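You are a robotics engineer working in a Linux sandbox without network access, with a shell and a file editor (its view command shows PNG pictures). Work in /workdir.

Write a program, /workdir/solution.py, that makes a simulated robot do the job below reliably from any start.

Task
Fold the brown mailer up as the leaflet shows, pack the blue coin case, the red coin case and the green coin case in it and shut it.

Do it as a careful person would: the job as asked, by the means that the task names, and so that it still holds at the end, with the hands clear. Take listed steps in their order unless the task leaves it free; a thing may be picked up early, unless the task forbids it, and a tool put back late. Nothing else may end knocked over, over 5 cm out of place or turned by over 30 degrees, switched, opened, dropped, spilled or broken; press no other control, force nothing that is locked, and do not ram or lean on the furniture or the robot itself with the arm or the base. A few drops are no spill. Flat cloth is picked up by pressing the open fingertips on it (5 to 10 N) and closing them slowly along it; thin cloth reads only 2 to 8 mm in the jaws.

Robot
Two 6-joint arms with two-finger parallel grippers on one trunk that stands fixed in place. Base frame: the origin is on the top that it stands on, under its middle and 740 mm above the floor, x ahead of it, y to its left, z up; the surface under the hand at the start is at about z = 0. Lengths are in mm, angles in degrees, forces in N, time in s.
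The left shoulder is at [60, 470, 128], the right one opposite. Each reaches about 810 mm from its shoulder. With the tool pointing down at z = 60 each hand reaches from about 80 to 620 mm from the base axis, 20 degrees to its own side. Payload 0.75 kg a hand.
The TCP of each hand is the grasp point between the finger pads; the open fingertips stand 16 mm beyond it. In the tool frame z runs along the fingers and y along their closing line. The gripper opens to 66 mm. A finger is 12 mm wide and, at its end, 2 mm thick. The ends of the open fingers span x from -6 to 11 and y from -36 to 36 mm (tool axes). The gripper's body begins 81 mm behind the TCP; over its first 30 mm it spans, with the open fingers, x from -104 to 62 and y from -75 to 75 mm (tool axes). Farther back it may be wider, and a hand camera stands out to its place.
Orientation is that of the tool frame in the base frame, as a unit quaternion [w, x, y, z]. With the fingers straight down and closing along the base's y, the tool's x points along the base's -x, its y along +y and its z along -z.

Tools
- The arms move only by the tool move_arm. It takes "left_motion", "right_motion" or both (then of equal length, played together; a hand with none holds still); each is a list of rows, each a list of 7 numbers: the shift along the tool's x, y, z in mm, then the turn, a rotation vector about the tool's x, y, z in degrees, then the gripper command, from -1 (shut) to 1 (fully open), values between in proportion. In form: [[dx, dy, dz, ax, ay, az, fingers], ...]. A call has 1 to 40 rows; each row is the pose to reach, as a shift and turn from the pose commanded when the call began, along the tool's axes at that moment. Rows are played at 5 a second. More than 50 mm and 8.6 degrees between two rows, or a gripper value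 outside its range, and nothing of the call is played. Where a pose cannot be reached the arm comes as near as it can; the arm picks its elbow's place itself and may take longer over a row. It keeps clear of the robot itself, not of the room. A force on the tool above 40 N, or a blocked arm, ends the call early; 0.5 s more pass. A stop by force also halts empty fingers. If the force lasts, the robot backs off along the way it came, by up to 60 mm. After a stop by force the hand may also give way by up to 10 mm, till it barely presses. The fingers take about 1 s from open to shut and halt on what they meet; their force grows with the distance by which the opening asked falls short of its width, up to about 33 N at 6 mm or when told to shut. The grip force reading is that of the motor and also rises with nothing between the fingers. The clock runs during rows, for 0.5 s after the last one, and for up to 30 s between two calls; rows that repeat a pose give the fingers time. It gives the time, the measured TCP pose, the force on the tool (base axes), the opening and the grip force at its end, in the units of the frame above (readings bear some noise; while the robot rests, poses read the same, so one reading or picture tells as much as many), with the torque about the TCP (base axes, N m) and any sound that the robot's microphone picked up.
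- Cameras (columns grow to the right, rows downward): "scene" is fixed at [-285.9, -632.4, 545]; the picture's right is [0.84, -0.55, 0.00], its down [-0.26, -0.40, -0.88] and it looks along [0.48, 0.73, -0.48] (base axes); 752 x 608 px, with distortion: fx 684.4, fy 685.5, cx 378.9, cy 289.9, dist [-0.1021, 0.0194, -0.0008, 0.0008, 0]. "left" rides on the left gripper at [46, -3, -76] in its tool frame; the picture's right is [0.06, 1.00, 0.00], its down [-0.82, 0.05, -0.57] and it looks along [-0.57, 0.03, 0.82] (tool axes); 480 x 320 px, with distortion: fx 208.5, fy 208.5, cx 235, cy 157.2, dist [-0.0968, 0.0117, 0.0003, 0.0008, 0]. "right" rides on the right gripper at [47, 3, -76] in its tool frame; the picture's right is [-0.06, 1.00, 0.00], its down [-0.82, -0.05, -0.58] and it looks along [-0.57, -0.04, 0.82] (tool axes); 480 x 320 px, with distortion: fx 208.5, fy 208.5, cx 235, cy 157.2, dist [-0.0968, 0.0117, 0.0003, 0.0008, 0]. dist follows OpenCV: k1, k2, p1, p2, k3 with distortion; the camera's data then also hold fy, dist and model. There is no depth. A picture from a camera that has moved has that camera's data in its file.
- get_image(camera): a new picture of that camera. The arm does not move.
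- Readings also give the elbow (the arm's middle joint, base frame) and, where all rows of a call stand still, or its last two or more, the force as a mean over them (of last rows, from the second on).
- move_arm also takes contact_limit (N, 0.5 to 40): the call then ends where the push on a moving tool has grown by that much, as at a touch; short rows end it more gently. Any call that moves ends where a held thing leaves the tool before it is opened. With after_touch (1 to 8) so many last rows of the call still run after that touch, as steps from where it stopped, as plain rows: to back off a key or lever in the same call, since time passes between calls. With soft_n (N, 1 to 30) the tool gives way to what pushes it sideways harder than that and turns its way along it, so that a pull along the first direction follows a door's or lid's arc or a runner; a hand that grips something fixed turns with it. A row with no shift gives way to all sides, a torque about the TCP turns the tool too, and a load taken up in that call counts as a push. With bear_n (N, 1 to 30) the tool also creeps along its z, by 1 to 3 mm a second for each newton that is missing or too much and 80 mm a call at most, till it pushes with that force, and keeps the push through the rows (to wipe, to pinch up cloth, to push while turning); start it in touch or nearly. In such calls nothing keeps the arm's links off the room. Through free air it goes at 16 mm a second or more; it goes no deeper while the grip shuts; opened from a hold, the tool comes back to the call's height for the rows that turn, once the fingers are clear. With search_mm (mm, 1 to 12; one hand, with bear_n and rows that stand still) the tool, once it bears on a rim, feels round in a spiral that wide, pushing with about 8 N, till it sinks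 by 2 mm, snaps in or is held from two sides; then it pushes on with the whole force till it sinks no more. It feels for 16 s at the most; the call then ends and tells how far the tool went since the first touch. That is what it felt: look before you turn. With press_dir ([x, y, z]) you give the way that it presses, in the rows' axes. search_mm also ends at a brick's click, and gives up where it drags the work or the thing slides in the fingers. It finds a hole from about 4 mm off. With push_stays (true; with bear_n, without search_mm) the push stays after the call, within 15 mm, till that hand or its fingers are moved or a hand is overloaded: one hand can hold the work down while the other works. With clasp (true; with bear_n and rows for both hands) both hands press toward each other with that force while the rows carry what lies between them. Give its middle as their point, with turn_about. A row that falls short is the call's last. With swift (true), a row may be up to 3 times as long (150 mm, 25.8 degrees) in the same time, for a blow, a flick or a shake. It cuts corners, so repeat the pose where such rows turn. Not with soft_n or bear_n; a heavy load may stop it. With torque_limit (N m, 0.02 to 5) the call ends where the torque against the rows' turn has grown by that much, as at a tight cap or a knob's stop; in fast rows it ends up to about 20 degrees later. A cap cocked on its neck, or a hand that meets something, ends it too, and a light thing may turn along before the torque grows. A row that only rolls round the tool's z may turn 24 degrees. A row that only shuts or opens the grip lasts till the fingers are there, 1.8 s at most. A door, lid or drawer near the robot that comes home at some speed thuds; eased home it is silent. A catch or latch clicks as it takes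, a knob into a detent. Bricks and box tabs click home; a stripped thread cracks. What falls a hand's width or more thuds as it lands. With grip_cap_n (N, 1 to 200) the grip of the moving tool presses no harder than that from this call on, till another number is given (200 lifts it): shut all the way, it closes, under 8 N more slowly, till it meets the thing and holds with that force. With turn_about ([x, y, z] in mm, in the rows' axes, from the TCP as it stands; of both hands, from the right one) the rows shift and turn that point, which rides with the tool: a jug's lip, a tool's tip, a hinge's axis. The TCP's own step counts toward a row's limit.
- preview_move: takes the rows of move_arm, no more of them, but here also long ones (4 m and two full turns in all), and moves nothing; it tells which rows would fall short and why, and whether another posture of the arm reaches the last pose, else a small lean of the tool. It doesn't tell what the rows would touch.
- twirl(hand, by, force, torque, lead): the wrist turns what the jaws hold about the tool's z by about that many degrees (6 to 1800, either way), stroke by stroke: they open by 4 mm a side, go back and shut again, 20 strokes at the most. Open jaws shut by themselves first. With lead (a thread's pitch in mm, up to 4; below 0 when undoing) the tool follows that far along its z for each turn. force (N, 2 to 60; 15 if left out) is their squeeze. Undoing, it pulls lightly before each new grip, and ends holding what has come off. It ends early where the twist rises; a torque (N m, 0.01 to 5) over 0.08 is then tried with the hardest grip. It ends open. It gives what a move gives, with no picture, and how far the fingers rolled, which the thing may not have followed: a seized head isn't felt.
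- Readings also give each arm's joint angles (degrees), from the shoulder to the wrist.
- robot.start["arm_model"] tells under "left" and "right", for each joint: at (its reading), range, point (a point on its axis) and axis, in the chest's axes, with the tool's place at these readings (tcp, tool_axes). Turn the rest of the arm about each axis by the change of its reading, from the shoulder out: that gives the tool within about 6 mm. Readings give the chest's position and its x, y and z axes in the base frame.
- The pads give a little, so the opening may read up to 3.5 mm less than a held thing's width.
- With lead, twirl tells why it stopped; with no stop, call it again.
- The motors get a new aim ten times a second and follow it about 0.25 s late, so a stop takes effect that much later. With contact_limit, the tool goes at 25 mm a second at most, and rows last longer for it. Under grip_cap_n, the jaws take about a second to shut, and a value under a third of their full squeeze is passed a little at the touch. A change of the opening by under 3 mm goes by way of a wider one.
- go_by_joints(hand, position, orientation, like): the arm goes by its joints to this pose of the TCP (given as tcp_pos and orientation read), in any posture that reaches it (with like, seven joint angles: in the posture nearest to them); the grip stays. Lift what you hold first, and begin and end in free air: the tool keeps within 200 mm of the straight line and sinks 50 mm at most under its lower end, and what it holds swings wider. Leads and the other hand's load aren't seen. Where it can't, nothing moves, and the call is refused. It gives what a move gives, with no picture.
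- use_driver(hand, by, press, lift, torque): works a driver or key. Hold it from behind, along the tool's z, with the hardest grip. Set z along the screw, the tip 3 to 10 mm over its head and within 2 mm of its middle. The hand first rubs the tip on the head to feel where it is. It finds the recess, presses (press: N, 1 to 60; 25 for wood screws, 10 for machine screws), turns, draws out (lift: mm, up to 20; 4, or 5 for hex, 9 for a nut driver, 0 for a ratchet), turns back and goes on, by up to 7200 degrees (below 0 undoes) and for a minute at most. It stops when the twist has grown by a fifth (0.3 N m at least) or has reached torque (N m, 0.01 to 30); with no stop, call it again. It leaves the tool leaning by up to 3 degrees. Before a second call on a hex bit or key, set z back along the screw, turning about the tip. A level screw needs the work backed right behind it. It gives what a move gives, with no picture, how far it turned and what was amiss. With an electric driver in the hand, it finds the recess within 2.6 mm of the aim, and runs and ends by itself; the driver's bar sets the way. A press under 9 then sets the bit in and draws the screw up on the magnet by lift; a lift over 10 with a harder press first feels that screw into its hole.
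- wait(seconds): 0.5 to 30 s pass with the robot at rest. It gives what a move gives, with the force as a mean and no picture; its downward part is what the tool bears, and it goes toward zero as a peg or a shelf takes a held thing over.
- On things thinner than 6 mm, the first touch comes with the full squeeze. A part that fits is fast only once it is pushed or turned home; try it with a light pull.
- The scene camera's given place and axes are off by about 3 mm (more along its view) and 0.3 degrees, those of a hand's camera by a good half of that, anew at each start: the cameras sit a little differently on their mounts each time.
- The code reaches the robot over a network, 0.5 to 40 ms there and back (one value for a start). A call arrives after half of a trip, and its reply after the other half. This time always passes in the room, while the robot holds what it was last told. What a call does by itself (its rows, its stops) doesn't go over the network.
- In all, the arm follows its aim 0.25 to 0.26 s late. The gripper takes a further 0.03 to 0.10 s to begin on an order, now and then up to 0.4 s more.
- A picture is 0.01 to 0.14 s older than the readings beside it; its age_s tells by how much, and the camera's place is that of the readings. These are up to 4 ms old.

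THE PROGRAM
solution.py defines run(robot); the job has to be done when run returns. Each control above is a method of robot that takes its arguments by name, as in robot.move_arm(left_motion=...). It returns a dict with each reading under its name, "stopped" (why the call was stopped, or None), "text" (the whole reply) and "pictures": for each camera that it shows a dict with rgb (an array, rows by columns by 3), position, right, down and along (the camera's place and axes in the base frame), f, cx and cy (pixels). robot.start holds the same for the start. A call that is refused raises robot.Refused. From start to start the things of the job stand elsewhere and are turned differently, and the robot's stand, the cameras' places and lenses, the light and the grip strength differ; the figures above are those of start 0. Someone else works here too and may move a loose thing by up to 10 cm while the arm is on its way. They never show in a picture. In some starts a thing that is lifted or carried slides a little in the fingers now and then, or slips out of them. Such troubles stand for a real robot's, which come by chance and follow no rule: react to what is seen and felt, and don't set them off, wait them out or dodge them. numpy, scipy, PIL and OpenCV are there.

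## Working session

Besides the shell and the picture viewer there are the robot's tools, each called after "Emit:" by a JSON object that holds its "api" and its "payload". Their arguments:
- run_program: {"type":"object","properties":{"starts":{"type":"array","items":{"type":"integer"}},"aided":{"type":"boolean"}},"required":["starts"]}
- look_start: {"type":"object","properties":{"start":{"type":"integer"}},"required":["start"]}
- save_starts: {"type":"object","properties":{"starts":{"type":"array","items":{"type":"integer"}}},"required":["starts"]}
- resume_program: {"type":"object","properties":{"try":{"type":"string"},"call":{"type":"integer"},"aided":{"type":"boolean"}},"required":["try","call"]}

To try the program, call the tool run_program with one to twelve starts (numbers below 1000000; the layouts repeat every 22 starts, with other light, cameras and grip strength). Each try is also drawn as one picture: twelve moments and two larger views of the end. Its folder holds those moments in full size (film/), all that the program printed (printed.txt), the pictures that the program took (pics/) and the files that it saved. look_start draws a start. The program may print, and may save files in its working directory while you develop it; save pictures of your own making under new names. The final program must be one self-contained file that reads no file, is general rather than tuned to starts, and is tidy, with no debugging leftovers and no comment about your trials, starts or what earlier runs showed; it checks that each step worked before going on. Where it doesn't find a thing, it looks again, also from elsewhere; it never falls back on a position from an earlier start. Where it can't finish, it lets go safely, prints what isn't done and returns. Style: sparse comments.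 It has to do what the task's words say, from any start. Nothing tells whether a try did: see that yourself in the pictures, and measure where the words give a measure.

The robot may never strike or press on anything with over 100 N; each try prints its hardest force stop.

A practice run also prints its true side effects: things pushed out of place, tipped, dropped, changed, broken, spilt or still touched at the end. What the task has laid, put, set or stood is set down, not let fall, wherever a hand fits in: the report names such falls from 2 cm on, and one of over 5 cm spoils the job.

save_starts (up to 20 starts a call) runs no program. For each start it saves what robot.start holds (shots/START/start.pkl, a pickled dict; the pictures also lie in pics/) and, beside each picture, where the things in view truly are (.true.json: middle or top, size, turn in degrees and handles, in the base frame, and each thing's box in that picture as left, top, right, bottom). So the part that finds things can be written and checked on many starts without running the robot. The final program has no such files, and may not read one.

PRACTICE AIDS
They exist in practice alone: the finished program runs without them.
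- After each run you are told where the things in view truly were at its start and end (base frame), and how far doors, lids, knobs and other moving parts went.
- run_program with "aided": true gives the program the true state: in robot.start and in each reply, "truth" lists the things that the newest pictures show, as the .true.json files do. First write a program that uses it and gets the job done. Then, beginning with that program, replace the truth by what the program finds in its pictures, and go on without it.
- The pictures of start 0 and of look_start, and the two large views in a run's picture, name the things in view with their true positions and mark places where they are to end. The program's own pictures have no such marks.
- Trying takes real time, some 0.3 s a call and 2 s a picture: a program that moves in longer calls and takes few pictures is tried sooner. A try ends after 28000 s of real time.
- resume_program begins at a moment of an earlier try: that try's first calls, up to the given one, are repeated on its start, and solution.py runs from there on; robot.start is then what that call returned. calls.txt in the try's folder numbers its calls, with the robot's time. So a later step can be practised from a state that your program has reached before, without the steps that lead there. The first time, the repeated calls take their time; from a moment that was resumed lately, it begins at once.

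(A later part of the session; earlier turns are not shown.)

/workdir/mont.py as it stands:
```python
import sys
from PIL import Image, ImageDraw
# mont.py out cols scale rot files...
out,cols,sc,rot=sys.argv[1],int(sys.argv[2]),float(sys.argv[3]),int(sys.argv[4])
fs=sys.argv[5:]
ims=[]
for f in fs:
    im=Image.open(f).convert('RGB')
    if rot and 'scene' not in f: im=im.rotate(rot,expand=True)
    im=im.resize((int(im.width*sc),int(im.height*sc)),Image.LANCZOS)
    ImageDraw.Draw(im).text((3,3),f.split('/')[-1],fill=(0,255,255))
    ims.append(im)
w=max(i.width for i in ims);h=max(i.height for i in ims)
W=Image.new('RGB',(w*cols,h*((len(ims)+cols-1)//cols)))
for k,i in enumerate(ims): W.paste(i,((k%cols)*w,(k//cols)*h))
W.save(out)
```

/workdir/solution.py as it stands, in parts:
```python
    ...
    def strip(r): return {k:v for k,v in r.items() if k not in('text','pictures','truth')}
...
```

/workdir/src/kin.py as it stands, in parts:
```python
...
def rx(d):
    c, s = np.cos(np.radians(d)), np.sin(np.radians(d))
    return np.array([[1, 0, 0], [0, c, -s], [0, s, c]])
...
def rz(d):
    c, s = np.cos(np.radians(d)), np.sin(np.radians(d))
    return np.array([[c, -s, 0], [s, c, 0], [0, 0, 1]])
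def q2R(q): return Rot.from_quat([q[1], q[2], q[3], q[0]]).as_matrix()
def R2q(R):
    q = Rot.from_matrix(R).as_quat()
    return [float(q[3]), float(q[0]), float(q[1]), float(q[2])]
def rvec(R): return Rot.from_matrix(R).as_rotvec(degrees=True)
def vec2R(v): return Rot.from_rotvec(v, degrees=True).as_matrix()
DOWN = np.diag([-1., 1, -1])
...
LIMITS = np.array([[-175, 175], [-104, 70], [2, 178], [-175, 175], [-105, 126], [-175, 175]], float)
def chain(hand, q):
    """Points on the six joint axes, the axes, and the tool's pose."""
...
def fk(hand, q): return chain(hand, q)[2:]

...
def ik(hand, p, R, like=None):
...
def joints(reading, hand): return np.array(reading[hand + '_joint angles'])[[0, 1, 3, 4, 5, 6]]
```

```bash
cd /workdir; cat > src/arm.py <<'EOF'

HANDS = ('left', 'right')
FRICTION = np.array([.18, 1.0, .5, .14, .18, .17])
SAG = np.array([[0, 0, 0, 0], [-1.01, -.9, .09, -.69], [0, -.42, -.16, 0], [0, 0, -.93, -.27], [0, 0, -.3, -.16], [0, 0, 0, .86]])

class Stuck(Exception):
    pass

def levers(hand, q):
    pts, axes, p, R = chain(hand, q)
    links = np.array([pts[2] - pts[1], pts[3] - pts[2], p - pts[3], R[:, 0] * 100])
    return axes @ np.cross(links, [0, 0, -1]).T / 300

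def between(a, b, step, turn, ease=False):
    d, w = b[0] - a[0], rvec(a[1].T @ b[1])
    n = max(1, int(np.ceil(max(np.linalg.norm(d) / step, np.linalg.norm(w) / turn))))
    f = np.arange(1, n + 1) / n
    if ease and n > 2:
        f = (1 - np.cos(np.pi * np.arange(1, int(n * 1.5) + 1) / int(n * 1.5))) / 2
    return [(a[0] + d * k, a[1] @ vec2R(w * k)) for k in f]

class Arm:
    """Poses are those of the point between the fingertips; soft joints are led ahead of their aim."""
    TIP = np.array([2.5, 0, 16])

    def __init__(self, rig, hand):
        self.rig, self.hand = rig, hand
        self.shift = np.zeros(3)
        self.offset = np.zeros(6)
        self.grip = 1.
        self.lean, self.bias = np.zeros(6), np.zeros(6)
        self.cmd = self.read_tcp()
        self.q_aim = self.q
        self.aim = self.tip

    def read_tcp(self):
        r = self.rig.last
        return np.array(r[self.hand + '_tcp_pos']), q2R(r[self.hand + '_orientation'])

    @property
    def q(self):
        q = joints(self.rig.last, self.hand)
        fine = ik(self.hand, *self.read_tcp(), q)
        return q if fine is None or np.abs(fine - q).max() > 1.5 else fine

    @property
    def tip(self):
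        p, R = fk(self.hand, self.q + self.offset)
        return p + R @ self.TIP + self.shift, R

    @property
    def gap(self): return self.rig.last[self.hand + '_finger_gap']

    def solve(self, pose, like=None):
        q = ik(self.hand, pose[0] - pose[1] @ self.TIP - self.shift, pose[1], self.q_aim if like is None else like)
        if q is None or (q < LIMITS[:, 0] + 2).any() or (q > LIMITS[:, 1] - 2).any():
            raise Stuck(f'the {self.hand} arm cannot reach {np.round(pose[0])}')
        return q - self.offset

    def led(self, q):
        return fk(self.hand, q + (SAG * levers(self.hand, q)).sum(1) + FRICTION * self.lean + self.bias)

    def commands(self, poses):
        qs, like = [], self.q_aim
        for pose in poses:
            like = self.solve(pose, like)
            qs.append(like)
        out = []
        for q, pose in zip(qs, poses):
            self.lean = np.clip(self.lean + (q - self.q_aim) / .15, -1, 1)
            self.bias = self.bias * np.exp(-np.abs(q - self.q_aim).max() / 25)
            self.q_aim, self.aim = q, pose[:2]
            if len(pose) > 2: self.grip = pose[2]
            out.append((*self.led(q), self.grip))
        return out

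    def correction(self):
        err = self.q_aim - self.q
        for j in np.flatnonzero(np.abs(err) > .05):
            if np.sign(err[j]) * self.lean[j] > .6:
                self.bias[j] += err[j] * .9
            else:
                self.lean[j] = np.sign(err[j]) * .65
        return [(*self.led(self.q_aim), self.grip)]

    @property
    def miss(self): return self.tip[0] - self.aim[0]

    def go(self, p, R=None, grip=None, step=24, turn=5, **kw):
        poses = between(self.aim, (np.array(p, float), self.aim[1] if R is None else R), step, turn, True)
        if grip is not None: self.grip = grip
        return self.rig.play({self: poses}, **kw)

    def follow(self, poses, step=10, turn=4, **kw):
        return self.rig.play({self: self.dense(poses, step, turn)}, **kw)

    def dense(self, poses, step, turn):
        out, a = [], self.aim
        for b in poses:
            b = (np.array(b[0], float), *b[1:])
            out += [(*c, *b[2:]) for c in between(a, b, step, turn)]
            a = b
        return out

    def settle(self, within=1., tries=4):
        for _ in range(tries):
            if np.linalg.norm(self.miss) < within: break
            self.rig.send({self: self.correction()})

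    def jaws(self, grip, rows=2, **kw):
        self.grip = grip
        return self.rig.send({self: [(*self.cmd, grip)] * rows}, **kw)

    def swing(self, p, R, like=None):
        q = self.solve((np.array(p, float), R), like)
        self.lean, self.bias = np.sign(q - self.q_aim), np.zeros(6)
        pc, Rc = self.led(q)
        self.rig.last = self.rig.robot.go_by_joints(hand=self.hand, position=pc.tolist(), orientation=R2q(Rc),
                                                    like=np.insert(q, 2, 0).tolist())
        self.cmd, self.q_aim, self.aim = (pc, Rc), q, (np.array(p, float), R)

class Rig:
    def __init__(self, robot):
        self.robot, self.last = robot, robot.start
        self.left, self.right = Arm(self, 'left'), Arm(self, 'right')

    def play(self, paths, **kw):
        return self.send({arm: arm.commands(poses) for arm, poses in paths.items()}, **kw)

    def send(self, cmds, **kw):
        cmds = {arm: self.even(arm, c) for arm, c in cmds.items()}
        n = max(map(len, cmds.values()))
        heard = ''
        for i in range(0, n, 40):
            args = {}
            for arm, c in cmds.items():
                part = (c + [c[-1]] * (n - len(c)))[i:i + 40]
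                p0, R0 = arm.cmd
                args[arm.hand + '_motion'] = [[*map(float, R0.T @ (p - p0)), *map(float, rvec(R0.T @ R)), float(g)] for p, R, g in part]
                arm.cmd = part[-1][:2]
            self.last = self.robot.move_arm(**args, **kw)
            heard += self.last['text']
            if self.last['stopped'] or 'out of reach' in self.last['text']:
                raise Stuck(str(self.last['stopped']) + self.last['text'])
        return heard

    @staticmethod
    def even(arm, cmds):
        out, a = [], arm.cmd
        for b in cmds:
            out += [(*c, b[2]) for c in between(a, b, 48, 8.3)]
            a = b
        return out
EOF
cat > src/dev.py <<'EOF'

import pickle, json
np.set_printoptions(precision=1, suppress=True, linewidth=200)
class Spy:
    def __init__(self, robot):
        self._r = robot; self.start = robot.start; self.Refused = robot.Refused
        self.log = [('start', {}, robot.start)]; self.n = 0; self.truth = {}
        self.out = open('notes.txt', 'w'); self._t(robot.start)
    def _t(self, r):
        for t in r.get('truth') or []:
            if isinstance(t, dict) and 'name' in t: self.truth[t['name'].replace('brown mailer ', '')] = dict(t, at=r.get('t'))
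    def __getattr__(self, name):
        f = getattr(self._r, name)
        def g(**kw):
            r = f(**kw); self.n += 1
            self.log.append((name, kw, r))
            if r.get('pictures'): self._t(r)
            for l in r['text'].split('\n'):
                if not l.startswith(('left_', 'right_', 't:', 'chest', 'taken')) and 'joints allow' not in l and l.strip() and not l.startswith('truth'): self.say('   #', self.n, l[:200])
            return r
        return g
    def say(self, *a):
        print(*a, file=self.out, flush=True)
    def save(self):
        pickle.dump(self.log, open('log.pkl', 'wb'))
    def state(self, cams=('scene',), tag=''):
        seen = {}
        for c in cams:
            r = self.get_image(camera=c)
            for t in r.get('truth') or []: seen[t['name'].replace('brown mailer ', '')] = t
        m = seen.get('brown mailer', {})
        self.say(f'[{self.n}] {tag} t={r.get("t")}', m.get('centre'), m.get('yaw'), m.get('tilt'), {k.replace('right ', 'R').replace('left ', 'L'): t['now'] for k, t in sorted(seen.items()) if 'now' in t and abs(t['now']) > .7})
        return seen
def tool(z, x):
    z = np.array(z, float) / np.linalg.norm(z)
    x = np.array(x, float); x = x - z * (x @ z); x /= np.linalg.norm(x)
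    return np.c_[x, np.cross(z, x), z]
def run(robot):
    import traceback
    spy = Spy(robot)
    try: main(spy)
    except Exception: spy.say(traceback.format_exc()); print('ERROR')
    spy.save()
EOF
cat > src/e3.py <<'EOF'
def main(robot):
    rig=Rig(robot); L,R=rig.left,rig.right; say=robot.say
    L.shift=np.array([0,0,-3.]); R.shift=np.array([2,0,-6.5])
    L.swing([230,230,170],DOWN); R.swing([250,-100,150],DOWN)
    L.go([230,130,110],rx(-65)@rz(90)@DOWN@rz(180)@rz(0) if 0 else tool([0,-1,-1.0],[0,0,-1]))
    for g in(1,-1):
        for yaw in(0,90):
            R.go([230,-10,110],rz(yaw)@DOWN,grip=g); R.settle(); say(R.miss, R.tip[0]); robot.get_image(camera='left')
    R.go([200,-100,150],DOWN)
    L.go([130,170,100],DOWN,grip=-1)
    B=rz(5.3);c0=np.array([127,150.3,0]); W=lambda u,v,z:B@[u,v,z]+c0
    L.go(W(0,0,15),B@DOWN); L.settle(); say(L.miss)
    for z in(6,0,-6,-12):
        L.go(W(0,0,z)); say('L',z,L.tip[0],rig.last['left_ft_force'])
    Rr=B@rz(90)@DOWN
    R.go(W(0,-235,60),Rr); R.go(W(0,-235,12)); R.settle(); say(R.miss)
    for z in(6,3,0,-3):
        R.go(W(0,-235,z)); say('R',z,R.tip[0],rig.last['right_ft_force'])
    robot.state(('scene','right'))
    for v in(-220,-210,-200):
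        R.go(W(0,v,-2),step=5); say('R',v,B.T@(R.tip[0]-c0),rig.last['right_ft_force'])
    robot.state(('right',))
    for z in(5,12,20,30):
        R.go(W(0,-200+z*.5,z),step=4); say('R',z,B.T@(R.tip[0]-c0),rig.last['right_ft_force'])
        robot.state(('right',))
    robot.state()
EOF
cat src/kin.py src/cam.py src/arm.py src/dev.py src/e3.py > solution.py
```

```text
(no output)
```

Emit:
{"api": "run_program", "payload": {"starts": [7], "aided": true}}

```text
start 7: the program ran to its end; ended at 55 s after 30 calls; force stops 1, the hardest at 55 N; side effects: none; picture: runs/006_start7/film.png
truly, at the start (base frame, mm): brown mailer middle [127.0, 150.0, 2.0], turned -85.0 degrees; blue coin case middle [214.0, -195.0, 12.0], turned 118.0 degrees; brown mailer inside top [131.0, 151.0, 3.0], turned -85.0 degrees; red coin case middle [137.0, -232.0, 12.0], turned 110.0 degrees; green coin case middle [60.0, -268.0, 12.0], turned 121.0 degrees; brown mailer right lid wing middle [305.0, 63.0, 2.0], turned to -0.0 degrees (shut 90.0, open 0.0); brown mailer right back ear middle [221.0, 44.0, 2.0], turned to -0.0 degrees (shut 90.0, open 0.0); brown tray middle [460.0, -230.0, 15.0], turned -90.0 degrees; brown mailer right wall top middle [142.0, -4.0, 2.0], turned to -0.0 degrees (shut 90.0, open 0.0); brown mailer right outer wall middle [139.0, 28.0, 2.0], turned to 0.0 degrees (shut 90.0, open 0.0); brown mailer right inner wall middle [145.0, -35.0, 2.0], turned to -0.0 degrees (shut 90.0, open 0.0); brown mailer lid middle [294.0, 166.0, 2.0], turned to 0.4 degrees (shut 90.0, open 0.0); brown mailer back wall middle [212.0, 158.0, 2.0], turned to 0.2 degrees (shut 90.0, open 0.0); red cloth middle [432.0, 130.0, 10.0], its own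 corners [[385.0, 322.0, 1.0], [374.0, -63.0, 1.0], [503.0, -63.0, 1.0], [478.0, 325.0, 2.0]], 41% lying open; brown mailer tuck flap middle [373.0, 173.0, 3.0], turned to 0.1 degrees (shut 90.0, open 0.0); grey goods tray middle [137.0, -232.0, 6.0], turned 115.0 degrees
truly, at the end (base frame, mm): brown mailer middle [128.0, 150.0, 2.0], turned -85.0 degrees; blue coin case middle [214.0, -195.0, 12.0], turned 118.0 degrees; red coin case middle [137.0, -232.0, 12.0], turned 110.0 degrees; green coin case middle [60.0, -268.0, 12.0], turned 121.0 degrees; brown mailer back wall middle [212.0, 158.0, 2.0], turned to 0.2 degrees (shut 90.0, open 0.0); brown mailer front wall middle [44.0, 142.0, 2.0], turned to 0.0 degrees (shut 90.0, open 0.0); brown mailer left outer wall middle [116.0, 272.0, 2.0], turned to 0.0 degrees (shut 90.0, open 0.0); brown mailer right outer wall middle [139.0, 28.0, 2.0], turned to 0.0 degrees (shut 90.0, open 0.0); brown mailer left back ear middle [200.0, 272.0, 2.0], turned to 0.0 degrees (shut 90.0, open 0.0); brown mailer left front ear middle [34.0, 256.0, 2.0], turned to 0.0 degrees (shut 90.0, open 0.0); brown mailer right back ear middle [221.0, 44.0, 2.0], turned to 0.0 degrees (shut 90.0, open 0.0); brown mailer right front ear middle [55.0, 28.0, 2.0], turned to 0.0 degrees (shut 90.0, open 0.0); brown mailer left wall top middle [113.0, 304.0, 2.0], turned to 0.0 degrees (shut 90.0, open 0.0); brown mailer right wall top middle [142.0, -4.0, 2.0], turned to -0.0 degrees (shut 90.0, open 0.0); brown mailer lid middle [294.0, 166.0, 2.0], turned to 0.4 degrees (shut 90.0, open 0.0); brown mailer left inner wall middle [110.0, 336.0, 2.0], turned to 0.0 degrees (shut 90.0, open 0.0)
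truly, parts that move: brown mailer right lid wing turns from 90 (shut) to 0 (open) degrees: -0 at the start, -0 to -0 on the way, -0 at the end; brown mailer right back ear turns from 90 (shut) to 0 (open) degrees: -0 at the start, -0 to -0 on the way, 0 at the end; brown mailer right wall top turns from 90 (shut) to 0 (open) degrees: -0 at the start, -0 to -0 on the way, -0 at the end; brown mailer right outer wall turns from 90 (shut) to 0 (open) degrees: 0 at the start, 0 to 0 on the way, 0 at the end; brown mailer right inner wall turns from 90 (shut) to 0 (open) degrees: -0 at the start, -0 to -0 on the way, -0 at the end; brown mailer lid turns from 90 (shut) to 0 (open) degrees: 0.4 at the start, 0.4 to 0.4 on the way, 0.4 at the end; brown mailer back wall turns from 90 (shut) to 0 (open) degrees: 0.2 at the start, 0.2 to 0.2 on the way, 0.2 at the end; brown mailer tuck flap turns from 90 (shut) to 0 (open) degrees: 0.1 at the start, 0.1 to 0.1 on the way, 0.1 at the end
ERROR
```

```bash
cd /workdir; R=runs/006_start7; grep -v "^left_\|^right_\|^chest" $R/notes.txt | cut -c1-250; ls $R/pics/*.png; python3 mont.py v/a.png 2 1.8 0 $(ls $R/pics/*_left.png | sed -n 2,5p)
```

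```text
[-0.7  0.1 -0.5] [229.3  -9.9 109.5]
[ 0.3 -0.1 -0.3] [230.3 -10.1 109.7]
[ 0.2  0.2 -0.4] [230.2  -9.8 109.6]
[ 0.3 -0.1 -1.2] [230.3 -10.1 108.8]
[-0.4 -0.2 -0.5]
L 6 [126.  149.9   4.3] [0.5, -2.1, 3.6]
L 0 [125.6 150.5   1.5] [1.3, 1.2, 22.1]
L -6 [125.5 150.4   1.4] [-0.7, 7.2, 34.9]
   # 30 stops so far: 1, the hardest at 55 N
   # 30 stopped in row 1 (left hand): the force on the tool passed its limit at 55 N (the readings are from after the stop); the commanded pose is now the measured one
Traceback (most recent call last):
  File "solution.py", line 297, in run
    try: main(spy)
         ~~~~^^^^^
  File "solution.py", line 313, in main
    L.go(W(0,0,z)); say('L',z,L.tip[0],rig.last['left_ft_force'])
    ~~~~^^^^^^^^^^
  File "solution.py", line 195, in go
    return self.rig.play({self: poses}, **kw)
           ~~~~~~~~~~~~~^^^^^^^^^^^^^^^^^^^^^
  File "solution.py", line 231, in play
    return self.send({arm: arm.commands(poses) for arm, poses in paths.items()}, **kw)
           ~~~~~~~~~^^^^^^^^^^^^^^^^^^^^^^^^^^^^^^^^^^^^^^^^^^^^^^^^^^^^^^^^^^^^^^^^^^
  File "solution.py", line 247, in send
    raise Stuck(str(self.last['stopped']) + self.last['text'])
<run_path>.Stuck: stopped in row 1 (left hand): the force on the tool passed its limit at 55 N (the readings are from after the stop); the commanded pose is now the measured onet: 55.4
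left joints allow a turn about the tool's z of: [260.0, -90.0]
stops so far: 1, the hardest at 55 N
stopped in row 1 (left hand): the force on the tool passed its limit at 55 N (the readings are from after the stop); the commanded pose is now the measured one

runs/006_start7/pics/000_left.png
runs/006_start7/pics/000_right.png
runs/006_start7/pics/000_scene.png
runs/006_start7/pics/010_left.png
runs/006_start7/pics/014_left.png
runs/006_start7/pics/018_left.png
runs/006_start7/pics/025_left.png
```

View /workdir/v/a.png

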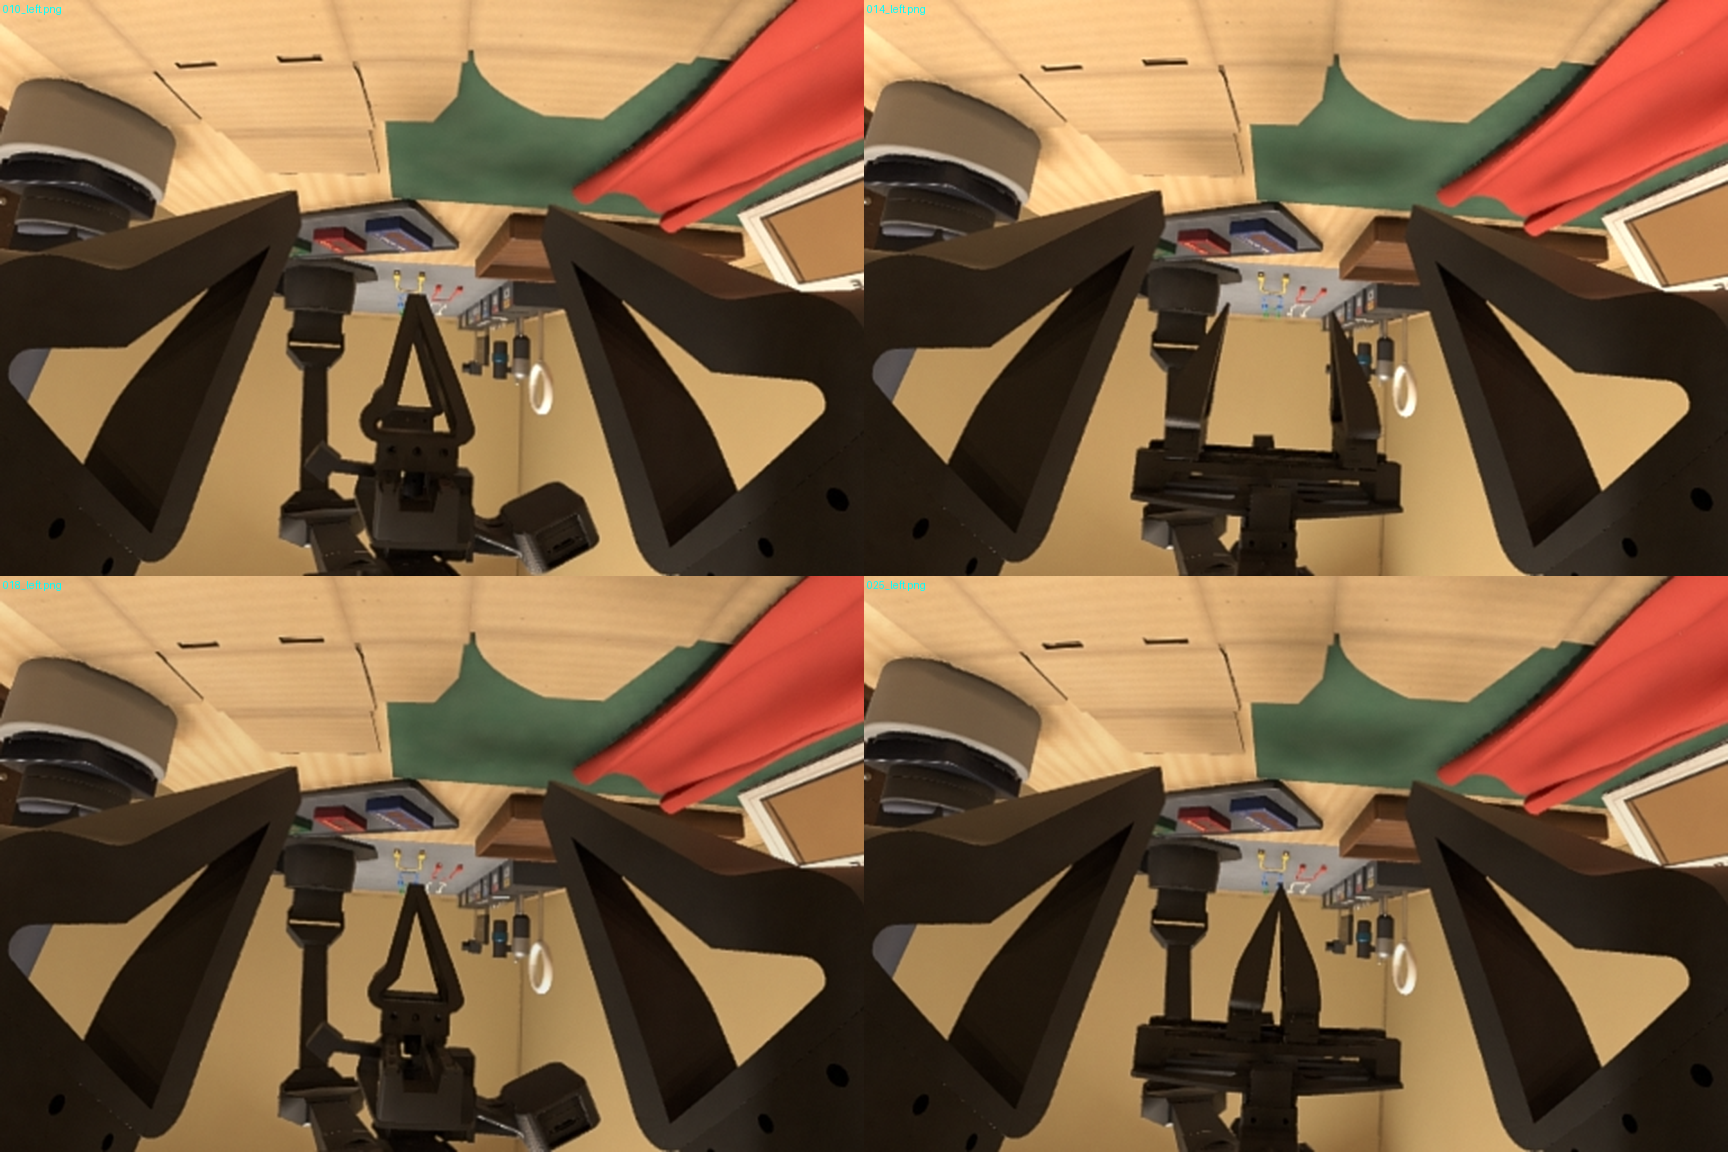

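```bash
cd /workdir; python3 - <<'EOF'
s=open('src/arm.py').read()
s=s.replace("""    def jaws(""","""    @property
    def force(self): return np.array(self.rig.last[self.hand + '_ft_force'])

    def touch(self, force=9., reach=25, step=1.5):
        \"\"\"Sinks until the tips bear on something; gives the height at which they do.\"\"\"
        self.follow([(self.aim[0] - [0, 0, 2], self.aim[1])])
        free, lag = self.force[2], self.miss[2]
        for _ in range(int(reach / step)):
            self.follow([(self.aim[0] - [0, 0, step], self.aim[1])])
            if self.force[2] - free > force and self.miss[2] - lag > .7:
                return self.tip[0][2]
        raise Stuck(f'the {self.hand} hand found nothing to touch')

    def jaws(""")
s=s.replace("""                raise Stuck(str(self.last['stopped']) + self.last['text'])""","""                for arm in cmds:
                    arm.cmd = arm.read_tcp()
                    arm.q_aim, arm.aim = arm.q, arm.tip
                raise Stuck(str(self.last['stopped'] or 'out of reach'))""")
open('src/arm.py','w').write(s)
EOF
cat > src/e3.py <<'EOF'
def main(robot):
    rig=Rig(robot); L,R=rig.left,rig.right; say=robot.say
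    L.shift=np.array([0,0,-3.]); R.shift=np.array([2,0,-6.5])
    L.swing([230,230,170],DOWN); R.swing([250,-100,150],DOWN)
    B=rz(5.3);c0=np.array([127,150.3,0]); W=lambda u,v,z:B@[u,v,z]+c0
    L.go(W(0,0,15),B@DOWN,grip=-1); L.settle(); say(L.miss)
    for z in(10,8,6,5,4,3,2,1):
        L.go(W(0,0,z)); say('L',z,L.tip[0],L.force)
    Rr=B@rz(0)@DOWN
    R.go(W(0,-235,60),Rr,grip=-1); R.go(W(0,-235,12)); R.settle(); say(R.miss)
    z0=R.touch(6); say('R touch',z0,R.aim[0],R.force); R.shift[2]-=z0; R.aim=(R.aim[0]-[0,0,z0],R.aim[1])
    robot.state(('scene','right'))
    for v in(-220,-210,-200):
        R.go(W(0,v,-.5),step=5); say('R',v,B.T@(R.tip[0]-c0),R.force)
    robot.state(('right',))
    for z in(5,12,20,30):
        R.go(W(0,-200+z*.3,z),step=4); say('R',z,B.T@(R.tip[0]-c0),R.force)
        robot.state(('right',))
    robot.state()
EOF
cat > mk.sh <<'EOF'
#!/bin/bash
cd /workdir; cat src/kin.py src/cam.py src/arm.py src/dev.py src/$1.py > solution.py; python3 -m py_compile solution.py; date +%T
EOF
chmod +x mk.sh; ./mk.sh e3
```

```text
18:41:59
```

Emit:
{"api": "run_program", "payload": {"starts": [7], "aided": true}}

```text
start 7: the program ran to its end; ended at 36 s after 44 calls; force stops 0; side effects: sale mailer is still touched; picture: runs/007_start7/film.png
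truly, at the start (base frame, mm): brown mailer middle [127.0, 150.0, 2.0], turned -85.0 degrees; blue coin case middle [214.0, -195.0, 12.0], turned 118.0 degrees; brown mailer inside top [131.0, 151.0, 3.0], turned -85.0 degrees; red coin case middle [137.0, -232.0, 12.0], turned 110.0 degrees; green coin case middle [60.0, -268.0, 12.0], turned 121.0 degrees; brown mailer right lid wing middle [305.0, 63.0, 2.0], turned to -0.0 degrees (shut 90.0, open 0.0); brown mailer right back ear middle [221.0, 44.0, 2.0], turned to -0.0 degrees (shut 90.0, open 0.0); brown tray middle [460.0, -230.0, 15.0], turned -90.0 degrees; brown mailer right wall top middle [142.0, -4.0, 2.0], turned to -0.0 degrees (shut 90.0, open 0.0); brown mailer right outer wall middle [139.0, 28.0, 2.0], turned to 0.0 degrees (shut 90.0, open 0.0); brown mailer right inner wall middle [145.0, -35.0, 2.0], turned to -0.0 degrees (shut 90.0, open 0.0); brown mailer lid middle [294.0, 166.0, 2.0], turned to 0.4 degrees (shut 90.0, open 0.0); brown mailer back wall middle [212.0, 158.0, 2.0], turned to 0.2 degrees (shut 90.0, open 0.0); red cloth middle [432.0, 130.0, 10.0], its own corners [[385.0, 322.0, 1.0], [374.0, -63.0, 1.0], [503.0, -63.0, 1.0], [478.0, 325.0, 2.0]], 41% lying open; brown mailer tuck flap middle [373.0, 173.0, 3.0], turned to 0.1 degrees (shut 90.0, open 0.0); grey goods tray middle [137.0, -232.0, 6.0], turned 115.0 degrees
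truly, at the end (base frame, mm): brown mailer middle [127.0, 155.0, 2.0], turned -84.0 degrees; blue coin case middle [214.0, -195.0, 12.0], turned 118.0 degrees; red coin case middle [137.0, -232.0, 12.0], turned 110.0 degrees; green coin case middle [60.0, -268.0, 12.0], turned 121.0 degrees; brown mailer right inner wall middle [146.0, -31.0, 2.0], turned to -0.3 degrees (shut 90.0, open 0.0); brown mailer right wall top middle [142.0, 1.0, 2.0], turned to -0.1 degrees (shut 90.0, open 0.0); brown mailer back wall middle [212.0, 163.0, 2.0], turned to 0.2 degrees (shut 90.0, open 0.0); brown mailer front wall middle [43.0, 147.0, 2.0], turned to 0.1 degrees (shut 90.0, open 0.0); brown mailer right outer wall middle [139.0, 33.0, 2.0], turned to 0.3 degrees (shut 90.0, open 0.0); brown mailer left outer wall middle [115.0, 277.0, 2.0], turned to 0.2 degrees (shut 90.0, open 0.0); brown mailer right back ear middle [221.0, 49.0, 2.0], turned to 0.0 degrees (shut 90.0, open 0.0); brown mailer right front ear middle [56.0, 33.0, 2.0], turned to 0.0 degrees (shut 90.0, open 0.0); brown mailer left back ear middle [199.0, 277.0, 2.0], turned to 0.0 degrees (shut 90.0, open 0.0); brown mailer left front ear middle [33.0, 261.0, 2.0], turned to 0.0 degrees (shut 90.0, open 0.0); brown mailer left wall top middle [112.0, 309.0, 2.0], turned to 0.0 degrees (shut 90.0, open 0.0); brown mailer lid middle [294.0, 171.0, 2.0], turned to 0.4 degrees (shut 90.0, open 0.0)
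truly, parts that move: brown mailer right lid wing turns from 90 (shut) to 0 (open) degrees: -0 at the start, -0 to -0 on the way, -0 at the end; brown mailer right back ear turns from 90 (shut) to 0 (open) degrees: -0 at the start, -0 to -0 on the way, 0 at the end; brown mailer right wall top turns from 90 (shut) to 0 (open) degrees: -0 at the start, -0.1 to 5.8 on the way, -0.1 at the end; brown mailer right outer wall turns from 90 (shut) to 0 (open) degrees: 0 at the start, 0 to 0.3 on the way, 0.3 at the end; brown mailer right inner wall turns from 90 (shut) to 0 (open) degrees: -0 at the start, -0.3 to 7.2 on the way, -0.3 at the end; brown mailer lid turns from 90 (shut) to 0 (open) degrees: 0.4 at the start, 0.4 to 0.4 on the way, 0.4 at the end; brown mailer back wall turns from 90 (shut) to 0 (open) degrees: 0.2 at the start, 0.2 to 0.2 on the way, 0.2 at the end; brown mailer tuck flap turns from 90 (shut) to 0 (open) degrees: 0.1 at the start, 0.1 to 0.1 on the way, 0.1 at the end
```

```bash
cd /workdir; cat > last.sh <<'EOF'
#!/bin/bash
cd /workdir; R=$(ls -dt runs/*/ | head -1); ln -sfn /workdir/$R last; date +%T; echo $R; cut -c1-260 last/notes.txt | tail -${1:-80}
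EOF
chmod +x last.sh; ./last.sh;  python3 mont.py v/a.png 3 1.2 180 $(ls last/pics/*_right.png | tail -6)
```

```text
18:44:28
runs/007_start7/
[-0.4  0.5 -0.3]
L 10 [126.2 150.3  10.4] [ 0.3 -1.9  3.4]
L 8 [126.3 149.8   7.7] [ 0.4 -1.   2.9]
L 6 [126.3 149.4   6. ] [-0.1 -0.8  3.5]
L 5 [126.2 149.5   5.2] [ 0.6 -1.   3.9]
L 4 [126.4 149.4   4.1] [ 1.1 -1.   3.1]
L 3 [126.1 149.6   3.6] [ 1.1 -2.1  4. ]
L 2 [126.3 149.5   2.1] [ 0.3 -0.5  3.4]
L 1 [126.2 149.8   1.6] [ 1.2 -1.7  2.6]
[ 0.4  0.2 -1.8]
R touch -4.510070901143205 [148.7 -83.7  -6.5] [-0.3 -0.2  9.7]
[31]  t=None [127.0, 150.0, 2.0] -85.0 0 {}
R -220 [  -0.1 -218.8    1.5] [-1.6 -8.1  1. ]
R -210 [   0.6 -210.4    1.2] [ -1.4 -11.3   1.8]
R -200 [   1.2 -206.9    1.2] [ -1.6 -22.4   6.6]
[35]  t=None [127.0, 154.0, 2.0] -84.0 0 {}
R 5 [   1.3 -206.8    2.7] [  0.8 -11.9   0.1]
[37]  t=None [127.0, 154.0, 2.0] -84.0 0 {'Rinner wall': 0.9}
R 12 [   1.6 -205.6    7.9] [  1.2 -17.1  -3. ]
[39]  t=None [127.0, 154.0, 2.0] -84.0 0 {'Rinner wall': 3.5, 'Rwall top': 2.9}
R 20 [   1.4 -204.2   14.5] [  2.4 -17.4  -3.2]
[41]  t=None [127.0, 155.0, 2.0] -84.0 0 {'Rinner wall': 7.2, 'Rwall top': 5.8}
R 30 [   0.6 -191.8   29.6] [ 0.9 -0.3 -4.8]
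[43]  t=None [127.0, 155.0, 2.0] -84.0 0 {}
[44]  t=None [127.0, 155.0, 2.0] -84.0 0 {}
```

```bash
cd /workdir; cat > src/e4.py <<'EOF'
def main(robot):
    rig=Rig(robot); L,R=rig.left,rig.right; say=robot.say
    L.shift=np.array([0,0,-1.]); R.shift=np.array([2,0,-3.])
    L.swing([200,260,170],DOWN); R.swing([250,-100,150],DOWN)
    B=rz(5.3);c0=np.array([127,150.3,0]); W=lambda u,v,z:B@[u,v,z]+c0
    loc=lambda A:B.T@(A.tip[0]-c0)
    def zero(A,z,f=8):
        z0=A.touch(f)-z; A.shift[2]-=z0; A.aim=(A.aim[0]-[0,0,z0],A.aim[1]); say('touch',A.hand,z0,A.aim[0],A.force)
    Rh=B@rx(35)@DOWN
    R.go(W(10,-60,60),Rh,grip=-1); R.go(W(10,-60,12)); zero(R,3,14)
    Rl=B@rx(-15)@rz(-90)@DOWN
    L.go(W(-122,45,60),Rl,grip=-1); L.go(W(-122,45,10)); L.settle(); zero(L,0,6)
    def arc(th,r,off=0): 
        t=np.radians(th); return W(-55.5-r*np.cos(t)-off*np.sin(t),45,1.5+r*np.sin(t)-off*np.cos(t))
    L.go(W(-110,45,0),step=4); say(loc(L),L.force)
    def lift(a,b):
        L.follow([(W(-55.5-56.5*np.cos(np.radians(t))+2,45,56.5*np.sin(np.radians(t))-(0 if t<40 else (t-40)*.25)),Rl) for t in np.arange(a,b+1,5)])
        say(b,loc(L),L.force)
    lift(5,20); robot.state(('left',),'20')
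    lift(25,45); robot.state(('left',),'45')
    lift(50,70); robot.state(('left',),'70')
    for th in(70,90,110,130,150):
        if th>70:
            L.go(W(-125,45,12)); L.go(W(-105,45,10))
            L.follow([(arc(t,45,4+max(0,110-t)*.08),Rl) for t in np.arange(30,th+1,10)]); say(th,loc(L),L.force)
            robot.state(('left',),f'at {th}')
            L.follow([(arc(t,45,6),Rl) for t in np.arange(th,70,-10)])
        L.go(W(-125,45,45))
        robot.state(('left',),f'released from {th}')
    robot.wait(seconds=10); robot.state(('left',),'10 s')
    robot.wait(seconds=30); robot.state(('left','scene'),'40 s')
    # right wall
    L.go(W(-125,45,120)); R.go(W(10,-60,100)); R.go(W(0,-235,80),B@DOWN)
    L.go(W(10,0,120),B@rx(-30)@DOWN); L.go(W(10,0,12)); zero(L,3,14)
    R.go(W(0,-225,10)); R.settle(); zero(R,0,6)
    R.go(W(0,-206,0),step=4); say(loc(R),R.force)
    for a,b in((5,20),(25,45),(50,70)):
        R.follow([(W(0,-154-54*np.cos(np.radians(t))+2,54*np.sin(np.radians(t))-(0 if t<40 else (t-40)*.25)),B@DOWN) for t in np.arange(a,b+1,5)])
        say(b,loc(R),R.force); robot.state(('right',),f'{b}')
    R.go(W(0,-235,40)); robot.state(('right',),'released')
    R.go(W(0,-225,10)); 
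    for v,z in((-190,10),(-165,15),(-150,25),(-130,35),(-110,40),(-98,40)):
        R.go(W(0,v,z),step=8); say(v,loc(R),R.force); robot.state(('right','scene') if v>-120 else ('right',),f'{v}')
    R.go(W(0,-200,60)); robot.state(('right','scene'),'released')
EOF
./mk.sh e4
```

```text
18:45:29
```

Emit:
{"api": "run_program", "payload": {"starts": [7], "aided": true}}

```text
start 7: the program ran to its end; ended at 20 s after 21 calls; force stops 0; side effects: sale mailer is still touched; picture: runs/008_start7/film.png
truly, at the start (base frame, mm): brown mailer middle [127.0, 150.0, 2.0], turned -85.0 degrees; blue coin case middle [214.0, -195.0, 12.0], turned 118.0 degrees; brown mailer inside top [131.0, 151.0, 3.0], turned -85.0 degrees; red coin case middle [137.0, -232.0, 12.0], turned 110.0 degrees; green coin case middle [60.0, -268.0, 12.0], turned 121.0 degrees; brown mailer right lid wing middle [305.0, 63.0, 2.0], turned to -0.0 degrees (shut 90.0, open 0.0); brown mailer right back ear middle [221.0, 44.0, 2.0], turned to -0.0 degrees (shut 90.0, open 0.0); brown tray middle [460.0, -230.0, 15.0], turned -90.0 degrees; brown mailer right wall top middle [142.0, -4.0, 2.0], turned to -0.0 degrees (shut 90.0, open 0.0); brown mailer right outer wall middle [139.0, 28.0, 2.0], turned to 0.0 degrees (shut 90.0, open 0.0); brown mailer right inner wall middle [145.0, -35.0, 2.0], turned to -0.0 degrees (shut 90.0, open 0.0); brown mailer lid middle [294.0, 166.0, 2.0], turned to 0.4 degrees (shut 90.0, open 0.0); brown mailer back wall middle [212.0, 158.0, 2.0], turned to 0.2 degrees (shut 90.0, open 0.0); red cloth middle [432.0, 130.0, 10.0], its own corners [[385.0, 322.0, 1.0], [374.0, -63.0, 1.0], [503.0, -63.0, 1.0], [478.0, 325.0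, 2.0]], 41% lying open; brown mailer tuck flap middle [373.0, 173.0, 3.0], turned to 0.1 degrees (shut 90.0, open 0.0); grey goods tray middle [137.0, -232.0, 6.0], turned 115.0 degrees
truly, at the end (base frame, mm): brown mailer middle [129.0, 156.0, 2.0], turned -85.0 degrees; blue coin case middle [214.0, -195.0, 12.0], turned 118.0 degrees; brown mailer inside top [133.0, 157.0, 3.0], turned -85.0 degrees; red coin case middle [137.0, -232.0, 12.0], turned 110.0 degrees; green coin case middle [60.0, -268.0, 12.0], turned 121.0 degrees; brown mailer right outer wall middle [140.0, 34.0, 2.0], turned to 0.0 degrees (shut 90.0, open 0.0); brown mailer right wall top middle [143.0, 2.0, 2.0], turned to -0.0 degrees (shut 90.0, open 0.0); brown mailer right back ear middle [222.0, 50.0, 2.0], turned to 0.0 degrees (shut 90.0, open 0.0); brown mailer right front ear middle [56.0, 35.0, 2.0], turned to 0.0 degrees (shut 90.0, open 0.0); brown mailer back wall middle [213.0, 164.0, 2.0], turned to 0.2 degrees (shut 90.0, open 0.0); brown mailer right inner wall middle [146.0, -29.0, 2.0], turned to -0.0 degrees (shut 90.0, open 0.0); brown mailer front wall middle [45.0, 149.0, 2.0], turned to 0.1 degrees (shut 90.0, open 0.0); brown mailer right lid wing middle [306.0, 69.0, 2.0], turned to -0.0 degrees (shut 90.0, open 0.0); brown mailer lid middle [295.0, 172.0, 2.0], turned to 0.4 degrees (shut 90.0, open 0.0); brown mailer left back ear middle [201.0, 278.0, 2.0], turned to -0.0 degrees (shut 90.0, open 0.0); brown mailer left outer wall middle [117.0, 278.0, 2.0], turned to 0.2 degrees (shut 90.0, open 0.0)
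truly, parts that move: brown mailer right lid wing turns from 90 (shut) to 0 (open) degrees: -0 at the start, -0 to -0 on the way, -0 at the end; brown mailer right back ear turns from 90 (shut) to 0 (open) degrees: -0 at the start, -0 to -0 on the way, 0 at the end; brown mailer right wall top turns from 90 (shut) to 0 (open) degrees: -0 at the start, -0 to -0 on the way, -0 at the end; brown mailer right outer wall turns from 90 (shut) to 0 (open) degrees: 0 at the start, 0 to 0 on the way, 0 at the end; brown mailer right inner wall turns from 90 (shut) to 0 (open) degrees: -0 at the start, -0 to -0 on the way, -0 at the end; brown mailer lid turns from 90 (shut) to 0 (open) degrees: 0.4 at the start, 0.4 to 0.4 on the way, 0.4 at the end; brown mailer back wall turns from 90 (shut) to 0 (open) degrees: 0.2 at the start, 0.2 to 0.2 on the way, 0.2 at the end; brown mailer tuck flap turns from 90 (shut) to 0 (open) degrees: 0.1 at the start, 0.1 to 0.1 on the way, 0.1 at the end
ERROR
```

```bash
cd /workdir; ./last.sh
```

```text
18:47:06
runs/008_start7/
Traceback (most recent call last):
  File "solution.py", line 313, in run
    try: main(spy)
         ~~~~^^^^^
  File "solution.py", line 325, in main
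    R.go(W(10,-60,60),Rh,grip=-1); R.go(W(10,-60,12)); zero(R,3,14)
                                                       ~~~~^^^^^^^^
  File "solution.py", line 323, in zero
    z0=A.touch(f)-z; A.shift[2]-=z0; A.aim=(A.aim[0]-[0,0,z0],A.aim[1]); say('touch',A.hand,z0,A.aim[0],A.force)
       ~~~~~~~^^^
  File "solution.py", line 224, in touch
    raise Stuck(f'the {self.hand} hand found nothing to touch')
<run_path>.Stuck: the right hand found nothing to touch
```

```bash
cd /workdir; cat > dump.py <<'EOF'
import pickle,sys
exec(open('src/kin.py').read())
np.set_printoptions(precision=1,suppress=True,linewidth=200)
log=pickle.load(open('last/log.pkl','rb')); h=sys.argv[1]
for k,(n,kw,r) in enumerate(log):
    if int(sys.argv[2])<=k<=int(sys.argv[3]) and h+'_tcp_pos' in r:
        R=q2R(r[h+'_orientation'])
        print(k,n[:4],r['t'],np.array(r[h+'_tcp_pos'])+R@[2.5,0,16],r[h+'_ft_force'],r[h+'_wrist_torque'],r[h+'_finger_gap'],joints(r,h))
EOF
python3 dump.py right 3 22
```

```text
3 move 7.0 [139.3  94.2  65.3] [-0.3, -6.7, 1.3] [-0.17, 0.03, 0.09] 0.0 [78.  25.  91.5 19.8 30.6 58.3]
4 move 7.9 [137.7  92.1  18. ] [-0.6, 2.4, 2.2] [-0.12, 0.02, 0.09] 0.0 [78.1 29.2 94.5 25.  24.3 52.4]
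5 move 8.6 [137.8  92.2  15. ] [0.4, 1.2, 3.0] [-0.17, 0.01, 0.06] 0.0 [78.1 29.5 94.6 25.4 23.9 52. ]
6 move 9.3 [137.7  91.6  13.4] [-0.6, 1.2, 3.5] [-0.11, 0.06, 0.08] 0.0 [78.1 29.6 94.9 25.8 23.7 51.5]
7 move 10.0 [137.8  91.4  11.6] [-0.2, 1.4, 2.3] [-0.19, 0.05, 0.1] 0.0 [78.1 29.8 94.9 26.1 23.5 51.2]
8 move 10.8 [138.1  91.8  10.4] [1.1, 1.4, 3.1] [-0.16, 0.01, 0.09] 0.0 [78.  30.  94.9 26.3 23.3 50.9]
9 move 11.5 [138.   91.1   9.4] [0.5, 0.3, 4.1] [-0.19, 0.05, 0.1] 0.0 [78.  30.  95.2 26.5 23.  50.7]
10 move 12.2 [138.2  91.5   9.4] [0.2, 1.5, 4.3] [-0.15, 0.04, 0.08] 0.0 [78.  30.  95.2 26.7 22.8 50.6]
11 move 12.9 [138.2  91.7   9.1] [-0.8, -2.6, 6.5] [-0.13, 0.04, 0.06] 0.0 [78.  30.  95.2 26.9 22.7 50.5]
12 move 13.6 [138.2  92.2   9.2] [-0.1, -2.8, 8.0] [-0.16, 0.04, 0.1] 0.0 [78.  30.1 95.2 27.2 22.5 50.1]
13 move 14.3 [138.7  93.2   9.2] [-0.4, -3.5, 9.7] [-0.17, 0.06, 0.11] 0.0 [78.  30.2 95.2 27.5 22.2 49.9]
14 move 15.0 [138.7  93.8   9.1] [-0.1, -4.1, 10.7] [-0.15, 0.01, 0.12] 0.0 [78.  30.2 95.2 27.9 21.9 49.4]
15 move 15.8 [138.9  94.2   9.1] [-0.4, -3.8, 12.0] [-0.15, 0.11, 0.12] 0.0 [78.  30.3 95.2 28.1 21.7 49.3]
16 move 16.5 [138.7  95.    8.9] [-1.4, -4.9, 13.4] [-0.14, 0.09, 0.12] 0.0 [78.  30.3 95.3 28.6 21.5 48.8]
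17 move 17.2 [138.7  95.1   8.8] [-0.8, -6.6, 15.4] [-0.14, 0.12, 0.12] 0.0 [78.  30.3 95.3 28.7 21.4 48.7]
18 move 17.9 [139.2  95.9   8.9] [-0.8, -7.6, 14.9] [-0.12, 0.09, 0.09] 0.0 [78.  30.4 95.3 29.2 21.2 48.1]
19 move 18.6 [139.3  96.6   9. ] [-0.9, -6.3, 16.5] [-0.12, 0.1, 0.13] 0.0 [78.  30.5 95.3 29.5 20.9 47.8]
20 move 19.3 [139.3  96.8   8.9] [-1.0, -5.8, 16.9] [-0.13, 0.13, 0.14] 0.0 [78.  30.5 95.3 29.6 20.8 47.8]
21 move 20.1 [139.4  97.    8.9] [-1.4, -6.6, 16.9] [-0.14, 0.08, 0.12] 0.0 [78.  30.5 95.3 29.7 20.7 47.7]
```

```bash
cd /workdir; sed -i 's/zero(R,3,14)/zero(R,3,8)/; s/zero(L,3,14)/zero(L,3,8)/; s/zero(L,0,6)/zero(L,0,3)/; s/zero(R,0,6)/zero(R,0,3)/; s/rx(35)/rx(25)/; s/rx(-30)/rx(-20)/' src/e4.py; sed -i 's/reach=25/reach=36/' src/arm.py; ./mk.sh e4
```

```text
18:47:39
```

Emit:
{"api": "run_program", "payload": {"starts": [7], "aided": true}}

```text
start 7: the program ran to its end; ended at 153 s after 117 calls; force stops 0; side effects: sale mailer is still touched; picture: runs/009_start7/film.png
truly, at the start (base frame, mm): brown mailer middle [127.0, 150.0, 2.0], turned -85.0 degrees; blue coin case middle [214.0, -195.0, 12.0], turned 118.0 degrees; brown mailer inside top [131.0, 151.0, 3.0], turned -85.0 degrees; red coin case middle [137.0, -232.0, 12.0], turned 110.0 degrees; green coin case middle [60.0, -268.0, 12.0], turned 121.0 degrees; brown mailer right lid wing middle [305.0, 63.0, 2.0], turned to -0.0 degrees (shut 90.0, open 0.0); brown mailer right back ear middle [221.0, 44.0, 2.0], turned to -0.0 degrees (shut 90.0, open 0.0); brown tray middle [460.0, -230.0, 15.0], turned -90.0 degrees; brown mailer right wall top middle [142.0, -4.0, 2.0], turned to -0.0 degrees (shut 90.0, open 0.0); brown mailer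 right outer wall middle [139.0, 28.0, 2.0], turned to 0.0 degrees (shut 90.0, open 0.0); brown mailer right inner wall middle [145.0, -35.0, 2.0], turned to -0.0 degrees (shut 90.0, open 0.0); brown mailer lid middle [294.0, 166.0, 2.0], turned to 0.4 degrees (shut 90.0, open 0.0); brown mailer back wall middle [212.0, 158.0, 2.0], turned to 0.2 degrees (shut 90.0, open 0.0); red cloth middle [432.0, 130.0, 10.0], its own corners [[385.0, 322.0, 1.0], [374.0, -63.0, 1.0], [503.0, -63.0, 1.0], [478.0, 325.0, 2.0]], 41% lying open; brown mailer tuck flap middle [373.0, 173.0, 3.0], turned to 0.1 degrees (shut 90.0, open 0.0); grey goods tray middle [137.0, -232.0, 6.0], turned 115.0 degrees
truly, at the end (base frame, mm): brown mailer middle [130.0, 152.0, 2.0], turned -86.0 degrees; blue coin case middle [214.0, -195.0, 12.0], turned 118.0 degrees; brown mailer inside top [134.0, 152.0, 3.0], turned -86.0 degrees; red coin case middle [137.0, -232.0, 12.0], turned 110.0 degrees; green coin case middle [60.0, -268.0, 12.0], turned 121.0 degrees; brown mailer back wall middle [215.0, 158.0, 2.0], turned to 0.2 degrees (shut 90.0, open 0.0); brown mailer right inner wall middle [144.0, -34.0, 2.0], turned to -0.0 degrees (shut 90.0, open 0.0); brown mailer right wall top middle [142.0, -2.0, 2.0], turned to -0.0 degrees (shut 90.0, open 0.0); brown mailer front wall middle [46.0, 146.0, 2.0], turned to 0.1 degrees (shut 90.0, open 0.0); brown mailer right outer wall middle [139.0, 30.0, 2.0], turned to 0.0 degrees (shut 90.0, open 0.0); brown mailer left outer wall middle [121.0, 274.0, 2.0], turned to 0.0 degrees (shut 90.0, open 0.0); brown mailer left back ear middle [205.0, 272.0, 2.0], turned to -0.0 degrees (shut 90.0, open 0.0); brown mailer right back ear middle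 [222.0, 44.0, 2.0], turned to -0.0 degrees (shut 90.0, open 0.0); brown mailer left front ear middle [39.0, 260.0, 2.0], turned to 0.0 degrees (shut 90.0, open 0.0); brown mailer left wall top middle [119.0, 307.0, 2.0], turned to -0.0 degrees (shut 90.0, open 0.0); brown mailer right front ear middle [56.0, 32.0, 2.0], turned to 0.0 degrees (shut 90.0, open 0.0)
truly, parts that move: brown mailer right lid wing turns from 90 (shut) to 0 (open) degrees: -0 at the start, -0 to -0 on the way, -0 at the end; brown mailer right back ear turns from 90 (shut) to 0 (open) degrees: -0 at the start, -0 to -0 on the way, -0 at the end; brown mailer right wall top turns from 90 (shut) to 0 (open) degrees: -0 at the start, -0 to -0 on the way, -0 at the end; brown mailer right outer wall turns from 90 (shut) to 0 (open) degrees: 0 at the start, 0 to 0 on the way, 0 at the end; brown mailer right inner wall turns from 90 (shut) to 0 (open) degrees: -0 at the start, -0 to -0 on the way, -0 at the end; brown mailer lid turns from 90 (shut) to 0 (open) degrees: 0.4 at the start, 0.4 to 0.4 on the way, 0.4 at the end; brown mailer back wall turns from 90 (shut) to 0 (open) degrees: 0.2 at the start, 0.2 to 0.2 on the way, 0.2 at the end; brown mailer tuck flap turns from 90 (shut) to 0 (open) degrees: 0.1 at the start, 0.1 to 0.1 on the way, 0.1 at the end
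```

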